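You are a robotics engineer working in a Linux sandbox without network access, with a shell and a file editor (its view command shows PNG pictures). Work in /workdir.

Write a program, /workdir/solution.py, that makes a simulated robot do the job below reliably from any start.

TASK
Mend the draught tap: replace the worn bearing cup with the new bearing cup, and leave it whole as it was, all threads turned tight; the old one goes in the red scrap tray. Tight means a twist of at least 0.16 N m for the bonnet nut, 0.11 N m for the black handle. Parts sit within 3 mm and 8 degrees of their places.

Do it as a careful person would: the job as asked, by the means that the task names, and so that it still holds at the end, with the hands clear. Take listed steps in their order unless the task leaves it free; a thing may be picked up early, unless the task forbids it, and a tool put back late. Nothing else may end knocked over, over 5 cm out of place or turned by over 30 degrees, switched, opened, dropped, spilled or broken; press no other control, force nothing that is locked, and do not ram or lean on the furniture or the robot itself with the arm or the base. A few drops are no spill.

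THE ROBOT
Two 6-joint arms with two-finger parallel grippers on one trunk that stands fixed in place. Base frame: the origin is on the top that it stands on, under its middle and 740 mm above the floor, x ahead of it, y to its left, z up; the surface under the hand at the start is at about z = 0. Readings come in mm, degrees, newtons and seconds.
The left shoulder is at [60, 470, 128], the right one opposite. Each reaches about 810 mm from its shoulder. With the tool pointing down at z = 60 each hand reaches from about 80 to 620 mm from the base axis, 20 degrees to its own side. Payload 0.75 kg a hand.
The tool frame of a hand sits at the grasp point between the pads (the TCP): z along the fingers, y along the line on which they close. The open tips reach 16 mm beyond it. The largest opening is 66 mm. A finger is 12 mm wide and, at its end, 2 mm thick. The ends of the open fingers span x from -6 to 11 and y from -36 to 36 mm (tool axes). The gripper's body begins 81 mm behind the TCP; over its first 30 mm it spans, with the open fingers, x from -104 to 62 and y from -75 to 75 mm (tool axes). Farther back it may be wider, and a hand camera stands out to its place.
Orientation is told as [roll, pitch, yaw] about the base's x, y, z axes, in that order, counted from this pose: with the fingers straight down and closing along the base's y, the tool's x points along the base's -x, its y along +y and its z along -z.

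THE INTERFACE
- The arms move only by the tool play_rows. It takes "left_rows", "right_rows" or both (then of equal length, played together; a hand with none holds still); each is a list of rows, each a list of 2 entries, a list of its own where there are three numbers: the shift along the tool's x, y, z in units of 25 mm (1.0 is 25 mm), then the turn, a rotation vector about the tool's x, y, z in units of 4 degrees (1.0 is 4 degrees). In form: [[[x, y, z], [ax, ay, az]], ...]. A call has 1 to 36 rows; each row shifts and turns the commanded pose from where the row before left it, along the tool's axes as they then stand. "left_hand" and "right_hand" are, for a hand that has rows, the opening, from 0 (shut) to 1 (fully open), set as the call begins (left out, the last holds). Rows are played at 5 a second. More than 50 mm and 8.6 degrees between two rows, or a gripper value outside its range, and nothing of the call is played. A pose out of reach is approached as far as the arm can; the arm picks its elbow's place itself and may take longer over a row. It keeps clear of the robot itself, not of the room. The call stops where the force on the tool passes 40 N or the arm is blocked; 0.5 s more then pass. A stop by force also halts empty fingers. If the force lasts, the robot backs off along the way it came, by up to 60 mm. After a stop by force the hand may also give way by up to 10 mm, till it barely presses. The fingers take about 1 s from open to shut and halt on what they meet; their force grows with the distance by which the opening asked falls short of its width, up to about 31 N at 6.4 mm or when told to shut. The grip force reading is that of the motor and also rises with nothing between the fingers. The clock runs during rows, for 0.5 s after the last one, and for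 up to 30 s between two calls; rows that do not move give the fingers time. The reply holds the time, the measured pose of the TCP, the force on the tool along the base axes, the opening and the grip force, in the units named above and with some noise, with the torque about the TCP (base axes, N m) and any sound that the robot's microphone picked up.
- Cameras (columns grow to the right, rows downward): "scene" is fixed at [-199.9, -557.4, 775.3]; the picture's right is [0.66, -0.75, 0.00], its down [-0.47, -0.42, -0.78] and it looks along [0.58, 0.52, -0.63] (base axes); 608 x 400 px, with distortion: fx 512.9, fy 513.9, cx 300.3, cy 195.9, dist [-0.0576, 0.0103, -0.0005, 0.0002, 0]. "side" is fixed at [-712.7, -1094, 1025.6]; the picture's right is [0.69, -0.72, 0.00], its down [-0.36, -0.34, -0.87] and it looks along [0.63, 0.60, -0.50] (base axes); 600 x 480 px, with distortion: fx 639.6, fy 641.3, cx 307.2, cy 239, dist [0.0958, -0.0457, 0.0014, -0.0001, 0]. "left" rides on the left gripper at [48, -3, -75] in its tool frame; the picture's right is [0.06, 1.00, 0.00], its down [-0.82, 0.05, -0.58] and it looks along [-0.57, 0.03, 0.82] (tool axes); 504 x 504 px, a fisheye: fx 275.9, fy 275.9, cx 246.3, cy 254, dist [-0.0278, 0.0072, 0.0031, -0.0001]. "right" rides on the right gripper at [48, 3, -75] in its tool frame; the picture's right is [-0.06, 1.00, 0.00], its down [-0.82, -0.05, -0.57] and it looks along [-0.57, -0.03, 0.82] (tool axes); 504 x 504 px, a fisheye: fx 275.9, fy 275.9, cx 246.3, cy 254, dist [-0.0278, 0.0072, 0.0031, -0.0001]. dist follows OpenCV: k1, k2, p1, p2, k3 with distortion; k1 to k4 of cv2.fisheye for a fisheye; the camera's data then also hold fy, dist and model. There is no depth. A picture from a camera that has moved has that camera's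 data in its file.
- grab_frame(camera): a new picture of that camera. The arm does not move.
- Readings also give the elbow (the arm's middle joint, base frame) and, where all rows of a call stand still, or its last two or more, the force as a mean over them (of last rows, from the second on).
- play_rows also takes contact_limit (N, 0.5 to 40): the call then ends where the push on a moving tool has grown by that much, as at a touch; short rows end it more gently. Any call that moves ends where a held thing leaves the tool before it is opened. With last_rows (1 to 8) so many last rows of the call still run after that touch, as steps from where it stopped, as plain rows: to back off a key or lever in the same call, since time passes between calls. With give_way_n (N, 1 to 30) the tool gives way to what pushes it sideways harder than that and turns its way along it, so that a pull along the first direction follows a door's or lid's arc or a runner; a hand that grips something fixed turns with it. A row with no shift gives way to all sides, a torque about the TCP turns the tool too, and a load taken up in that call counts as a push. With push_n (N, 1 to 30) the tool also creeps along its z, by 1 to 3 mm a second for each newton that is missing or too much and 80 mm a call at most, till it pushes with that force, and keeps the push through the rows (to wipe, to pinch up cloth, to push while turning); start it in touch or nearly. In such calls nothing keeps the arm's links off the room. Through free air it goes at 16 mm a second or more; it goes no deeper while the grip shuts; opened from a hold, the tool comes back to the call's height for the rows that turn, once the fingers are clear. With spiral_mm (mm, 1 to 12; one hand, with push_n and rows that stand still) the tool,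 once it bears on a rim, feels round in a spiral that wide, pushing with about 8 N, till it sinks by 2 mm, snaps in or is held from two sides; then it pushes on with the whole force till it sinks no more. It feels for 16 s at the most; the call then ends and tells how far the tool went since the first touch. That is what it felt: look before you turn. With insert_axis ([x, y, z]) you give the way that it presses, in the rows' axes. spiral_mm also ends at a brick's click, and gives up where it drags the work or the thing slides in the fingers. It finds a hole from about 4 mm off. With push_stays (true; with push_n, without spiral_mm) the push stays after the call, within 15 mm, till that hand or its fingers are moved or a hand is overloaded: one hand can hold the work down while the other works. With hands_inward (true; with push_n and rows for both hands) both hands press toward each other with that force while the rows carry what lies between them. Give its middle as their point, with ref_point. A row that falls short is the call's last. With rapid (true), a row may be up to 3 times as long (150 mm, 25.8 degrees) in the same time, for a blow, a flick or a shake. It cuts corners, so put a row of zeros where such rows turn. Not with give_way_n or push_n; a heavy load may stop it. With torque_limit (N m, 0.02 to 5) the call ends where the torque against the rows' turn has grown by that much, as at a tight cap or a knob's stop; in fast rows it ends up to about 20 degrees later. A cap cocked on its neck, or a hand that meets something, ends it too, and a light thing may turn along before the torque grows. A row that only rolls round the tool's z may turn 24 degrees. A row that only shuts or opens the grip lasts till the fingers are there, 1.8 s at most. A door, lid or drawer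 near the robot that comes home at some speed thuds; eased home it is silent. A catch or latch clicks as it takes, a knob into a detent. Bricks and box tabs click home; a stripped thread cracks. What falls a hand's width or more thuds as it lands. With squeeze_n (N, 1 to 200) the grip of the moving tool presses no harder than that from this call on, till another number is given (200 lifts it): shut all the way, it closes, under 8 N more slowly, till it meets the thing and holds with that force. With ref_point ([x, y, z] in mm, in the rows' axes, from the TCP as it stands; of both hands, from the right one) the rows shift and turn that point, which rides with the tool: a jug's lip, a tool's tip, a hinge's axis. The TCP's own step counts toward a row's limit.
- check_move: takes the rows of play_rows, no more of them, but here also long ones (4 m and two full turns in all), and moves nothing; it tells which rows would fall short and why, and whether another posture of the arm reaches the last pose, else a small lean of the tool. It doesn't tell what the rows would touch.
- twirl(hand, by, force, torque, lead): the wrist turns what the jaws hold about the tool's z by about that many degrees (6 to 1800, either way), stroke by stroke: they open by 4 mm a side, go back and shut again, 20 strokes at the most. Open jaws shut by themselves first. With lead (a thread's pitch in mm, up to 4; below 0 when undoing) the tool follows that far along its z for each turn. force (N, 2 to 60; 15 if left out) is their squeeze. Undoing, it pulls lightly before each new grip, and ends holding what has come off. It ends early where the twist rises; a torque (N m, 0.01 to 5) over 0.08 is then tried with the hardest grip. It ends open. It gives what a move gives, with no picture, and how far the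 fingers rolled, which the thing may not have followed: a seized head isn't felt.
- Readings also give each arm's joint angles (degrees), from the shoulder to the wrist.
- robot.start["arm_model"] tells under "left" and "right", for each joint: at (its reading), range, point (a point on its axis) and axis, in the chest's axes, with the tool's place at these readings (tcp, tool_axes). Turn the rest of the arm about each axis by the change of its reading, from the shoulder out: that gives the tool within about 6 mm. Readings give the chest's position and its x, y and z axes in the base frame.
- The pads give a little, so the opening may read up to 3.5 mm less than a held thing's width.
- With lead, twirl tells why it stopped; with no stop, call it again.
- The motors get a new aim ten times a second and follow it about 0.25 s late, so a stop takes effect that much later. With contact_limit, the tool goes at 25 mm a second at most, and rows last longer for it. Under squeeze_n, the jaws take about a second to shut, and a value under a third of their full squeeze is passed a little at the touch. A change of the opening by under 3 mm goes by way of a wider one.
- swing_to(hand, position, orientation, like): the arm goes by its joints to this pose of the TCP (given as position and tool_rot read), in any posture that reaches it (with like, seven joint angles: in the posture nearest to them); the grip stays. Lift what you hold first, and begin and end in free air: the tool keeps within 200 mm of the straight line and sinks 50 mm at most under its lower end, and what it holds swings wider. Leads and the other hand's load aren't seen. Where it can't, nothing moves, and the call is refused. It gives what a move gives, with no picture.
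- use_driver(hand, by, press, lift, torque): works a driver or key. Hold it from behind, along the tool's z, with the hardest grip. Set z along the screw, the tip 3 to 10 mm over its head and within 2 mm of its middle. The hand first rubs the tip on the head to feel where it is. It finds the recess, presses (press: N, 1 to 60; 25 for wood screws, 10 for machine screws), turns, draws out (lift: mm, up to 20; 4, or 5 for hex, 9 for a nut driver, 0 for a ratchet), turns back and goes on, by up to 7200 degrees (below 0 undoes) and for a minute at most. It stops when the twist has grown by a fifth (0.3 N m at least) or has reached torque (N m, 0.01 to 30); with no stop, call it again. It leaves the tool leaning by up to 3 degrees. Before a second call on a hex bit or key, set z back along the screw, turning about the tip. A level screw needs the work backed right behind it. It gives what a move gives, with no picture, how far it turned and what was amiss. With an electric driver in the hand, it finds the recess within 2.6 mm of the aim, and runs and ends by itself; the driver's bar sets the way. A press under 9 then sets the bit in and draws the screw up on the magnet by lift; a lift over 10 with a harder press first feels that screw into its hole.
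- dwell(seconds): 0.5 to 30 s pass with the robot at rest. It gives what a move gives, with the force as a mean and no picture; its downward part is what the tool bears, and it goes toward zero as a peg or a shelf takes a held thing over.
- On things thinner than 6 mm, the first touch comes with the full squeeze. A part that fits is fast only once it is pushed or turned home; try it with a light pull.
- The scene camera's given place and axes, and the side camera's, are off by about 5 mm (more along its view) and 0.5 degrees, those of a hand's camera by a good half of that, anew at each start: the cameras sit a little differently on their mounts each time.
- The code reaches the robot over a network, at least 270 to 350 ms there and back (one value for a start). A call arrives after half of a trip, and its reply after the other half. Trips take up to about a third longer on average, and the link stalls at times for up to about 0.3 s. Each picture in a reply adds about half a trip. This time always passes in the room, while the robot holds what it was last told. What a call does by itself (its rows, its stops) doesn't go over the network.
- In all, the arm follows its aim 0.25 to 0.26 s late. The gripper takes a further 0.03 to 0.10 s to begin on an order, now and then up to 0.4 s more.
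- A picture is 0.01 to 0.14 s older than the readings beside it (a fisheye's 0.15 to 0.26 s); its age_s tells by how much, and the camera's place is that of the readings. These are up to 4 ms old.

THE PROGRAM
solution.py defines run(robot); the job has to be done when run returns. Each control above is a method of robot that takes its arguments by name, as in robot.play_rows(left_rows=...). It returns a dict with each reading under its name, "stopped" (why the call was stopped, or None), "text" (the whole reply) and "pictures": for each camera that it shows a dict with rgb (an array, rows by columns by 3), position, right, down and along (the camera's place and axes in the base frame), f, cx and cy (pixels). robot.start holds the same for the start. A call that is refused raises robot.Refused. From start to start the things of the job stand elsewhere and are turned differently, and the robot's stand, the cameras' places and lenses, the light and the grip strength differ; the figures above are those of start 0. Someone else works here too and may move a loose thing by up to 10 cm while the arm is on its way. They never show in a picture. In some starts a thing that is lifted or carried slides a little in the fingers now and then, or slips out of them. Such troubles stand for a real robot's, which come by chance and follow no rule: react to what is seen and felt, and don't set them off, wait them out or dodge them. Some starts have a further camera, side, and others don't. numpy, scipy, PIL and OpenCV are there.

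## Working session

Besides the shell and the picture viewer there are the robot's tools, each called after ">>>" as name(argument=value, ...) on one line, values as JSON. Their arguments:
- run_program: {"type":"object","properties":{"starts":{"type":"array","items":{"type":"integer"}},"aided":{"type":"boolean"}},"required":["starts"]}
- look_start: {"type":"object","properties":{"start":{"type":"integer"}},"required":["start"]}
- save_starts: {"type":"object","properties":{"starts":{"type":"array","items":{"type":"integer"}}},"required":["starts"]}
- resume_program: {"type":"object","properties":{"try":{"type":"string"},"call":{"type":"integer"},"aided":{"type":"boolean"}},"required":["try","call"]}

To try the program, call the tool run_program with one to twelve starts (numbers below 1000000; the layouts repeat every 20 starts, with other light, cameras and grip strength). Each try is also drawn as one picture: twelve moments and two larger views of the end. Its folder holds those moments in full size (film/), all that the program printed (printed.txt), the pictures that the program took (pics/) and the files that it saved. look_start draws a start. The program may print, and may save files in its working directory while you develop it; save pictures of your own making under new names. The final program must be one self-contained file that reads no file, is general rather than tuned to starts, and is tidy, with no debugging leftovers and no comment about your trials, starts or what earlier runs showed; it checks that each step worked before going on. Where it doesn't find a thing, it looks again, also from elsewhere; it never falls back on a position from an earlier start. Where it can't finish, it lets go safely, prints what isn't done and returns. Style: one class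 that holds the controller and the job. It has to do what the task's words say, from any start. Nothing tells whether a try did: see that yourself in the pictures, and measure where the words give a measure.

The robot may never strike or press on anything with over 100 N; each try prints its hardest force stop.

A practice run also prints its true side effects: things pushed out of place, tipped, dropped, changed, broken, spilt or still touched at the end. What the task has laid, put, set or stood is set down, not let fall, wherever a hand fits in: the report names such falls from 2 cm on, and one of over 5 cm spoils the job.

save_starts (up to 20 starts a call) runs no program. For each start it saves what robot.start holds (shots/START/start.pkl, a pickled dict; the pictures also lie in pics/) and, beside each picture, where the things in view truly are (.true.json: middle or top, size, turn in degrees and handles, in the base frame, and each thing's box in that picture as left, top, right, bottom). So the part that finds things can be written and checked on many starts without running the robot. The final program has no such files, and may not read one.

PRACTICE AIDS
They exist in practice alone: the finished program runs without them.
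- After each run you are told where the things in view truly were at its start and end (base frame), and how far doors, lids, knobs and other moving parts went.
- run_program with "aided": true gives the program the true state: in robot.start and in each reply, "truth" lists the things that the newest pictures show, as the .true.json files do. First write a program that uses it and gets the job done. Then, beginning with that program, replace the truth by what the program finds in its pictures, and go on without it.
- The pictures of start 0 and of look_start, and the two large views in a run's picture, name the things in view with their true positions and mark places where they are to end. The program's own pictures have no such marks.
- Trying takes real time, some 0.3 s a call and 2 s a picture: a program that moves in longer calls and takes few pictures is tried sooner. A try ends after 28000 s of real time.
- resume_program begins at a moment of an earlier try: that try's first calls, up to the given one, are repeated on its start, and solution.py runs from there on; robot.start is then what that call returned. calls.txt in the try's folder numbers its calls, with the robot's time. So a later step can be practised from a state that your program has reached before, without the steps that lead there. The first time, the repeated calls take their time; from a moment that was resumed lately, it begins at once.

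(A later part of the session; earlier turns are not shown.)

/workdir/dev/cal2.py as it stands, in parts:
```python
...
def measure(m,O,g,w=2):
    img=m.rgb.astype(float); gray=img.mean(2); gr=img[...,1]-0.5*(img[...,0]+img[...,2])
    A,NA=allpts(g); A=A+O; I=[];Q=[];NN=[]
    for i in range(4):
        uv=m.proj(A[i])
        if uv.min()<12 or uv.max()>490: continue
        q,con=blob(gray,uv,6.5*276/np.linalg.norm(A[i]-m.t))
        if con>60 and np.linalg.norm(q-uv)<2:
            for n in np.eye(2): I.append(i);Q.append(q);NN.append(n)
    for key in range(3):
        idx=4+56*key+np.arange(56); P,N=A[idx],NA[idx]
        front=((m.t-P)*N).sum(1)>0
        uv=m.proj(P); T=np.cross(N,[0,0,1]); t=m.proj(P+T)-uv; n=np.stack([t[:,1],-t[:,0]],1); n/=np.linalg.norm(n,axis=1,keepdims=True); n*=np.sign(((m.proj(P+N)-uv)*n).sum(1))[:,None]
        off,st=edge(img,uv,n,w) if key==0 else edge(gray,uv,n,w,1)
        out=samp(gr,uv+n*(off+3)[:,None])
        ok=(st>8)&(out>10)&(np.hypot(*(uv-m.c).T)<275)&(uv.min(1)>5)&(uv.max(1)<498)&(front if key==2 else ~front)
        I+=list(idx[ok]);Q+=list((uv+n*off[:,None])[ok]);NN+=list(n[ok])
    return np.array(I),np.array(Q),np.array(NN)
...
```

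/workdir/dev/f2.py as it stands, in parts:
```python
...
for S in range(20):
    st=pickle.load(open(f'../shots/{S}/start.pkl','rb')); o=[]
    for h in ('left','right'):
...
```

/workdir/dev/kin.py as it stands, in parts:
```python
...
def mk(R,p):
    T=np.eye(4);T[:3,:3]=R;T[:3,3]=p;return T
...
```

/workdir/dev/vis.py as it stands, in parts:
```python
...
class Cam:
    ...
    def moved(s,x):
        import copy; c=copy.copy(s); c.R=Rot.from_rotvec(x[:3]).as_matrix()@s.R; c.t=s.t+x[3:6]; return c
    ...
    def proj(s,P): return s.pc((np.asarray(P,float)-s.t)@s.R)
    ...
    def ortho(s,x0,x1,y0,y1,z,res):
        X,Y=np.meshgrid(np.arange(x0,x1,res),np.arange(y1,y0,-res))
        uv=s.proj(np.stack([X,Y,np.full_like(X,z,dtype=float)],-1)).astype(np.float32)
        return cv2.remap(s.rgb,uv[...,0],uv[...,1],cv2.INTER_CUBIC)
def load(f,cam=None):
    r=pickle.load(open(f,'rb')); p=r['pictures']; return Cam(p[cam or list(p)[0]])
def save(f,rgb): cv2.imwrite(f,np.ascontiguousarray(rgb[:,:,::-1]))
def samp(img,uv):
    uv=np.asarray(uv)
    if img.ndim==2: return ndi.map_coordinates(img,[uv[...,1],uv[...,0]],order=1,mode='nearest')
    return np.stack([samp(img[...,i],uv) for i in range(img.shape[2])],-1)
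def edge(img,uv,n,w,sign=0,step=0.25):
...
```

```bash
cd /workdir/dev; cat > f3.py <<'E'
from vis import *
from kin import *
np.set_printoptions(linewidth=200,suppress=True,precision=2)
def mount(h):
    s=1 if h=='left' else -1
    M=np.array([[0.05994*s,-0.81665,-0.574],[0.9982,0.0491*s,0.0344*s],[0,-0.575,0.8181]]);u,_,v=np.linalg.svd(M)
    return mk(u@v,[47.7,-3*s,-75.4])
# g: tipz, xa(tip,-x), slope a, xb(tip,+x), slope b, outer y0, outer slope, dy
g0=np.array([14,-1,.16,10,-.16,2,.4,0.])
def model(g,o=66):
    P=[];T=[]
    for s in(-1,1):
        for d in np.linspace(3,50,12): P.append([g[1]-g[2]*d,s*(o/2+g[7]),g[0]-d]);T.append([-g[2]*s,0,-1*s])
        for u in np.linspace(.2,.8,6): P.append([g[1]+(g[3]-g[1])*u,s*(o/2+g[7]),g[0]]);T.append([-s,0,0])
        for d in np.linspace(3,35,12): P.append([g[3]-g[4]*d,s*(o/2+g[7]+g[5]+g[6]*d),g[0]-d]);T.append([s*g[4],-g[6],s])
    return np.array(P),np.array(T,float)
cams=[]
for S in range(20):
    st=pickle.load(open(f'../shots/{S}/start.pkl','rb'))
    for h in('left','right'):
        c=Cam(st['pictures'][h]);M=mount(h);c.R=M[:3,:3];c.t=M[:3,3];c.gray=np.sqrt(c.rgb.astype(float).mean(2))*16;cams.append(c)
def nrm(m,P,T):
    uv=m.proj(P);t=m.proj(P+T*.1)-uv;n=np.stack([t[:,1],-t[:,0]],1);return uv,n/np.linalg.norm(n,axis=1,keepdims=True)
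g=g0.copy();X=np.zeros((40,6));sig=np.r_[[np.radians(.3)]*3,2,2,2]
for w in(16,12,8,5,3,2,2):
    P,T=model(g);O=[]
    for c,x in zip(cams,X):
        uv,n=nrm(c.moved(x),P,T); off,st=edge(c.gray,uv,n,w,1); q=uv+n*off[:,None]
        ok=(st>12)&(samp(c.gray,q-3*n)<0.75*samp(c.gray,q+3*n)); O.append((ok,q,n))
    def r1(g,x,c,o): ok,q,n=o; return np.r_[((c.moved(x).proj(model(g)[0])-q)*n).sum(1)[ok]/.3,x/sig]
    from scipy.sparse import lil_matrix
    L=[len(r1(g,x,c,o)) for x,c,o in zip(X,cams,O)];sp=lil_matrix((sum(L)+8,248));a=0
    for i,l in enumerate(L): sp[a:a+l,:8]=1;sp[a:a+l,8+6*i:14+6*i]=1;a+=l
    sp[a:,:8]=1
    f=lambda v:np.concatenate([r1(v[:8],x,c,o) for x,c,o in zip(v[8:].reshape(-1,6),cams,O)]+[(v[:8]-g0)/[9,9,1,9,.02,1,1,.01]])
    r=least_squares(f,np.r_[g,X.ravel()],jac_sparsity=sp,loss='soft_l1',f_scale=max(1,w/2),x_scale=np.r_[1,1,.02,1,.02,1,.02,1,np.tile(sig,40)],max_nfev=30)
    g=r.x[:8];X=r.x[8:].reshape(-1,6);print(w,g,np.median(np.abs(r.fun))*.3,X.mean(0)*[57,57,57,1,1,1],X.std(0)*[57,57,57,1,1,1])
print(X[[0,11]]*[57,57,57,1,1,1]); print(np.round(g,3).tolist()); print(np.linalg.norm(X[:,3:],axis=1))
ims=[]
for k in(0,11,18,19):
    m=cams[k].moved(X[k]); im=cv2.resize(m.rgb,None,fx=2.5,fy=2.5,interpolation=cv2.INTER_CUBIC)
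    uv,n=nrm(m,*model(g))
    for u in np.vstack([uv,uv+3*n]): cv2.circle(im,tuple(np.round((u*2.5+.75)*4).astype(int)),4,(255,0,0),-1,cv2.LINE_AA,2)
    ims.append(im[450:950,150:1100])
save('a.png',np.vstack([np.hstack(ims[:2]),np.hstack(ims[2:])]))
E
time python3 f3.py
```

```text
16 [10.4   5.09  0.33 14.45 -0.11 -1.1   0.6  -0.  ] 0.2569878465663087 [ 0.01 -0.01  0.01 -0.05 -2.05  0.68] [0.73 0.58 0.52 2.82 2.87 8.11]
12 [ 8.69  5.41  0.32 13.68 -0.17  0.63  0.52 -0.01] 0.4115027180925205 [ 0.19  0.13 -0.03 -0.19 -2.09  1.35] [1.51 1.15 0.56 4.91 3.93 9.53]
8 [11.63  3.8   0.22 11.95 -0.32  1.15  0.08 -0.  ] 0.26333519193675115 [ 0.13  0.17  0.15  0.26 -2.4   0.16] [0.66 1.31 0.47 4.21 3.18 3.61]
5 [13.63  5.06  0.23 12.24 -0.41 -7.51 -0.17 -0.  ] 0.18240440462113858 [ 0.19 -0.01  0.09  0.09 -2.38  0.32] [0.8  0.87 0.26 3.47 3.22 3.24]
3 [11.68  6.85  0.26  3.89 -0.48  1.1  -0.44 -0.  ] 0.05972544127841539 [ 0.12  0.    0.03 -0.24 -2.6  -0.24] [0.61 0.08 0.07 2.88 3.48 2.26]
2 [11.31  7.24  0.29  4.57 -0.47  1.92 -0.41 -0.  ] 0.04185757983707761 [ 0.12  0.    0.02 -0.08 -2.41  0.01] [0.73 0.08 0.04 1.96 3.61 0.37]
2 [12.23  7.54  0.31  5.41 -0.41  1.88 -0.39 -0.  ] 0.05813026751575613 [-0.    0.03  0.02 -0.16 -2.66  0.01] [0.44 0.31 0.07 2.04 3.93 0.55]
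[[ 0.07 -0.03  0.04  0.41  0.79 -0.09]
 [-0.07 -0.04  0.08  0.93 -4.88 -0.24]]
[12.229, 7.537, 0.309, 5.414, -0.409, 1.876, -0.39, -0.0]
[ 0.89  0.51  4.22  0.   11.57  3.84  0.    5.94  3.98  0.    0.    4.97  4.93  0.43  0.    0.    3.57  8.33  0.76  1.07  0.85  4.39  4.82  3.06  1.29  2.12  2.94  0.   17.09  7.75  5.36  0.    0.44
  1.02  6.61  5.6   5.61  5.43 10.58  5.67]
real	0m54.162s
user	0m53.990s
sys	0m0.292s
```

View /workdir/dev/a.png

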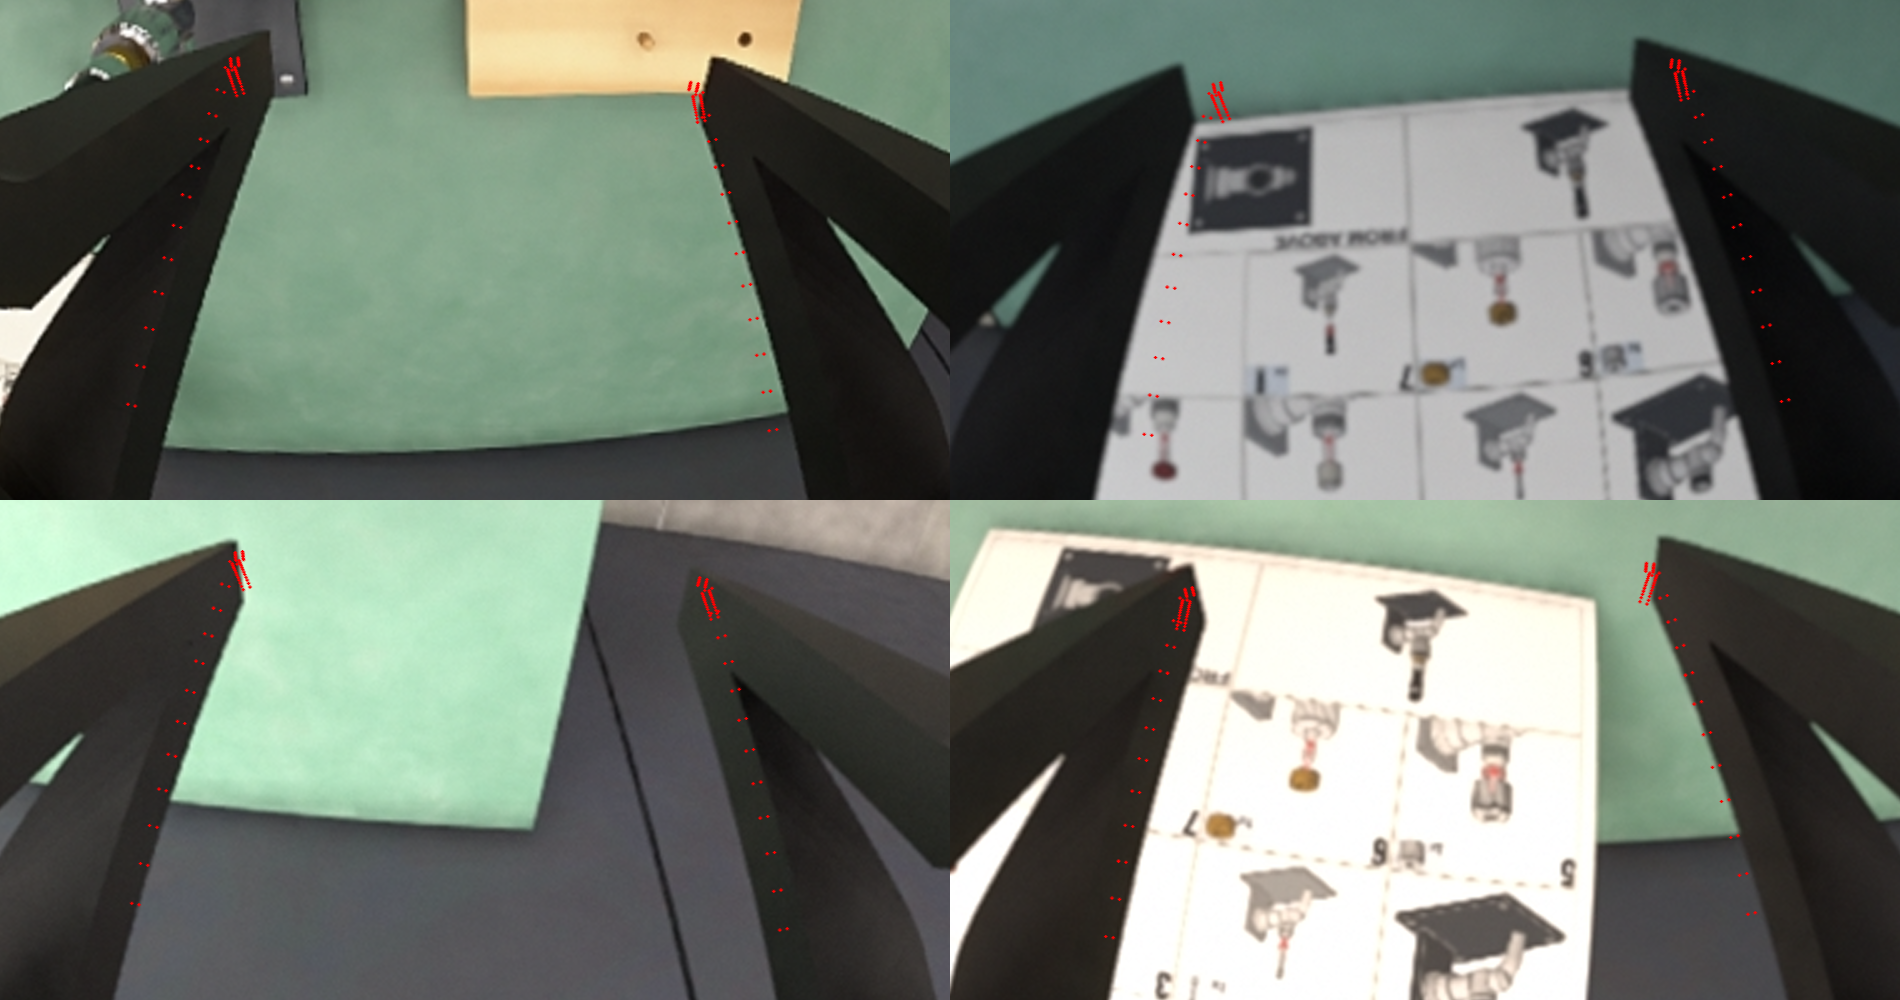

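```bash
cd /workdir/dev; python3 - <<'E'
s=open('f3.py').read()
s=s.replace("""return uv,n/np.linalg.norm(n,axis=1,keepdims=True)""","""n/=np.linalg.norm(n,axis=1,keepdims=True)
    I=np.c_[np.full(len(P),6.),np.sign(P[:,1])*33,np.minimum(P[:,2],4)]
    return uv,n*np.sign(((uv-m.proj(I))*n).sum(1))[:,None]""")
s=s.replace("g0=np.array([14,-1,.16,10,-.16,2,.4,0.])","g0=np.array([12,1.5,.2,11.,-.2,1.5,.3,0.])")
s=s.replace("for w in(16,12,8,5,3,2,2):","""P,T=model(g)
for i,c in enumerate(cams):
    uv,n=nrm(c,P,T);G=np.mgrid[-6:6.1:.75,-6:6.1:.75,-6:6.1:1.5].reshape(3,-1).T;U=c.proj(P[None]-G[:,None]);L=np.log(ndi.gaussian_filter(c.gray,1)**2/256+8)
    sc=np.clip(samp(L,U+2.5*n)-samp(L,U-2.5*n),-1,1).sum(1);X[i,3:]=G[sc.argmax()]
for w in(6,4,3,2,2):""")
open('f3.py','w').write(s)
E
time python3 f3.py
```

```text
6 [16.25 -1.    0.17  8.8  -0.26  1.73  0.23 -0.  ] 0.12842807675724668 [-0.14  0.    0.04  0.02  0.14  0.03] [0.4  0.38 0.25 2.05 1.17 3.51]
4 [16.36 -1.    0.17  8.78 -0.26  1.57  0.23 -0.  ] 0.11785579336786109 [-0.15 -0.01  0.05  0.03  0.14  0.1 ] [0.39 0.33 0.23 2.13 1.17 3.45]
3 [16.36 -0.97  0.17  8.8  -0.26  1.61  0.21 -0.  ] 0.11233180603239648 [-0.15 -0.01  0.04  0.05  0.13  0.11] [0.38 0.34 0.21 2.11 1.18 3.46]
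2 [16.36 -0.94  0.17  8.81 -0.26  1.7   0.21 -0.  ] 0.10745535185118978 [-0.15 -0.    0.05  0.07  0.14  0.13] [0.38 0.35 0.2  2.09 1.19 3.46]
2 [16.36 -0.93  0.17  8.81 -0.26  1.69  0.21 -0.  ] 0.10714022216457415 [-0.15 -0.    0.05  0.07  0.14  0.14] [0.38 0.35 0.2  2.1  1.18 3.46]
[[ 0.59  0.    0.42 -0.47 -2.03 -0.19]
 [-0.51  0.08 -0.2  -0.53 -0.12  3.3 ]]
[16.361, -0.934, 0.167, 8.812, -0.263, 1.693, 0.207, -0.0]
[2.09 1.88 3.78 9.05 4.17 3.28 1.11 4.71 3.   6.48 1.68 3.34 3.41 7.73 6.08 1.53 3.81 2.38 2.36 6.04 3.33 2.58 2.74 3.46 4.   7.3  2.27 6.1  1.25 8.47 1.82 5.75 2.74 3.51 2.54 3.5  0.85 1.37 2.7
 3.33]
real	0m29.996s
user	0m29.817s
sys	0m0.277s
```

View /workdir/dev/a.png

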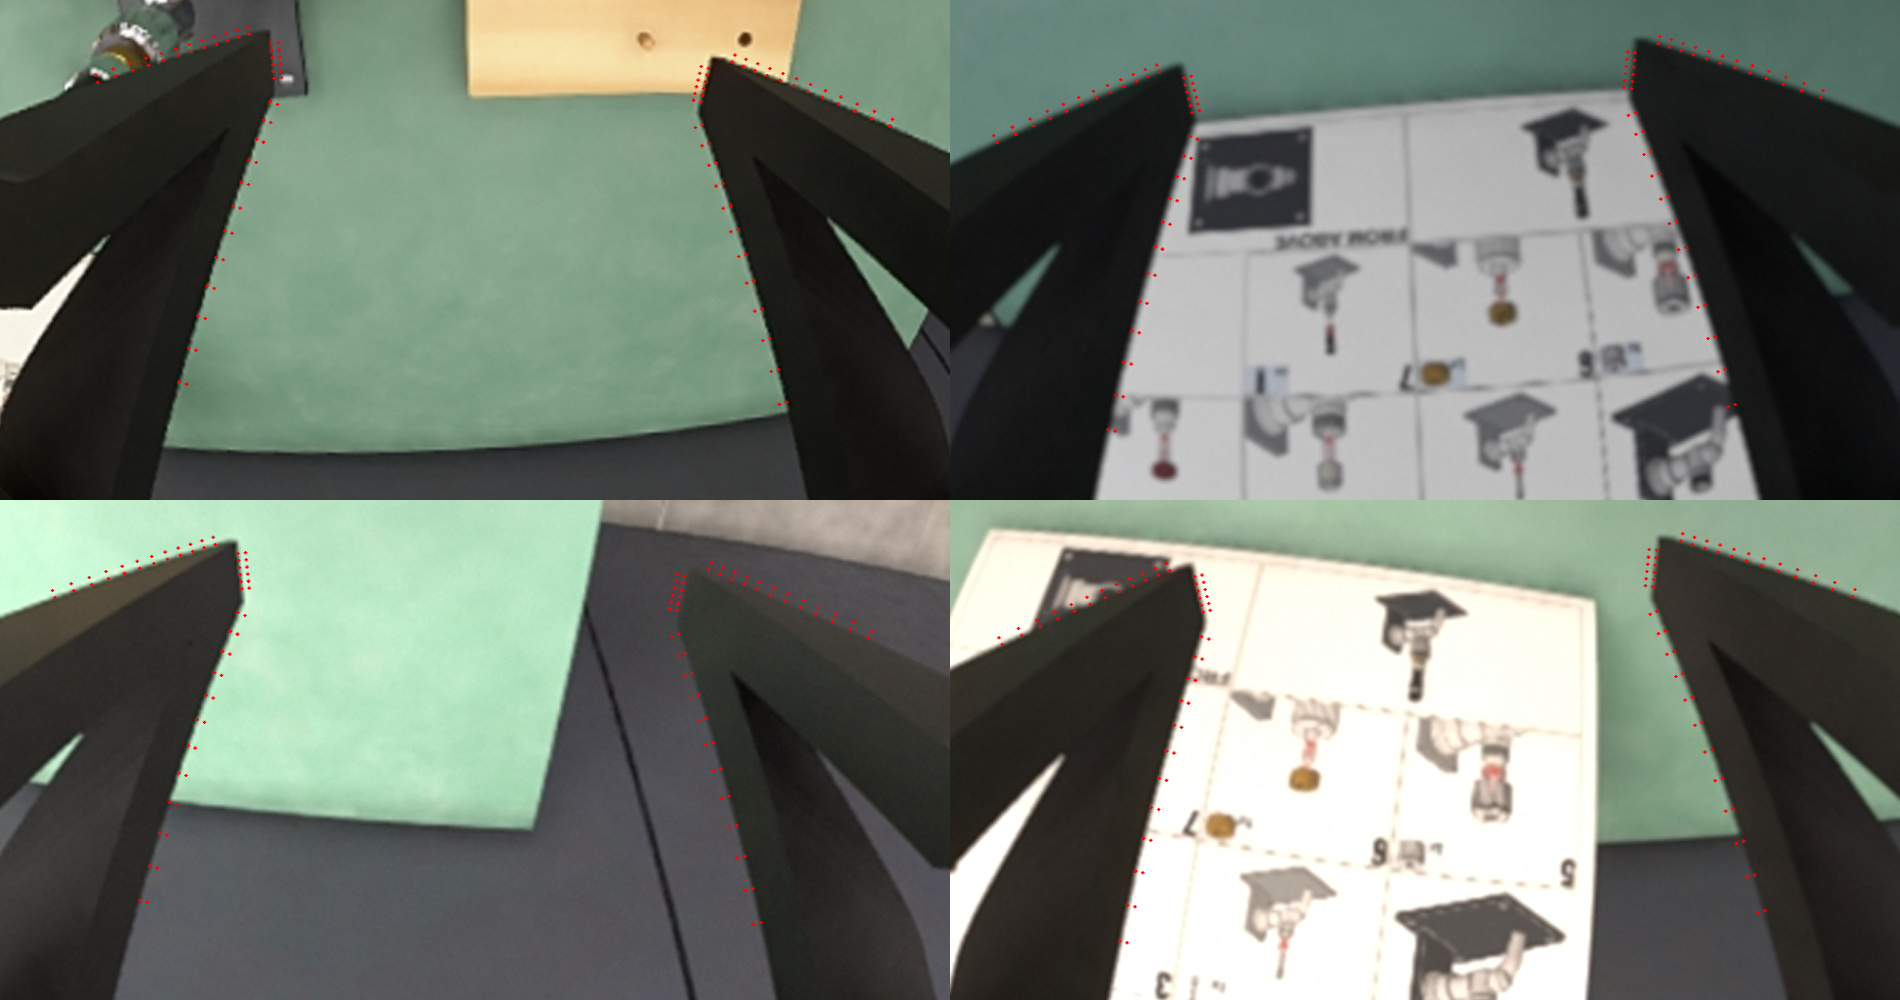

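```bash
cd /workdir/dev; cat > g1.py <<'E'
from vis import *
from kin import *
out=pickle.load(open('cal0.pkl','rb'))+pickle.load(open('cal5.pkl','rb'))
ims=[]
for k,mode in((17,'x'),(22+17,'x'),(22+11,'r'),(22+15,'y')):
    r,c,x,n,j=out[k]; m=c.moved(x); O=r['tap']+[0,0,2]
    U,Z=np.meshgrid(np.arange(-70,90,1/3),np.arange(230,-10,-1/3))
    d=m.t-O;d[2]=0;d/=np.linalg.norm(d); e={'x':np.array([1.,0,0]),'y':np.array([0,1.,0]),'r':np.cross([0,0,1],d)}[mode]
    uv=m.proj(O+U[...,None]*e+Z[...,None]*[0,0,1]).astype(np.float32); o=cv2.remap((255*(m.rgb/255)**.7).astype(np.uint8),uv[...,0],uv[...,1],cv2.INTER_CUBIC)
    o[::30,::5]=255;o[::5,::30]=255; o[:,210]=(255,0,0); ims.append(o)
row2=[]
for k in(1,2,22+1,22+2):
    r,c,x,n,j=out[k]; m=c.moved(x); O=r['tap']; m.rgb=(255*(m.rgb/255)**.7).astype(np.uint8)
    o=m.ortho(O[0]-30,O[0]+90,O[1]-50,O[1]+50,97,.25);o[::40,::5]=255;o[::5,::40]=255; row2.append(o)
save('a.png',np.vstack([np.hstack(ims),np.hstack(row2)]))
E
python3 g1.py
```

```text
(no output)
```

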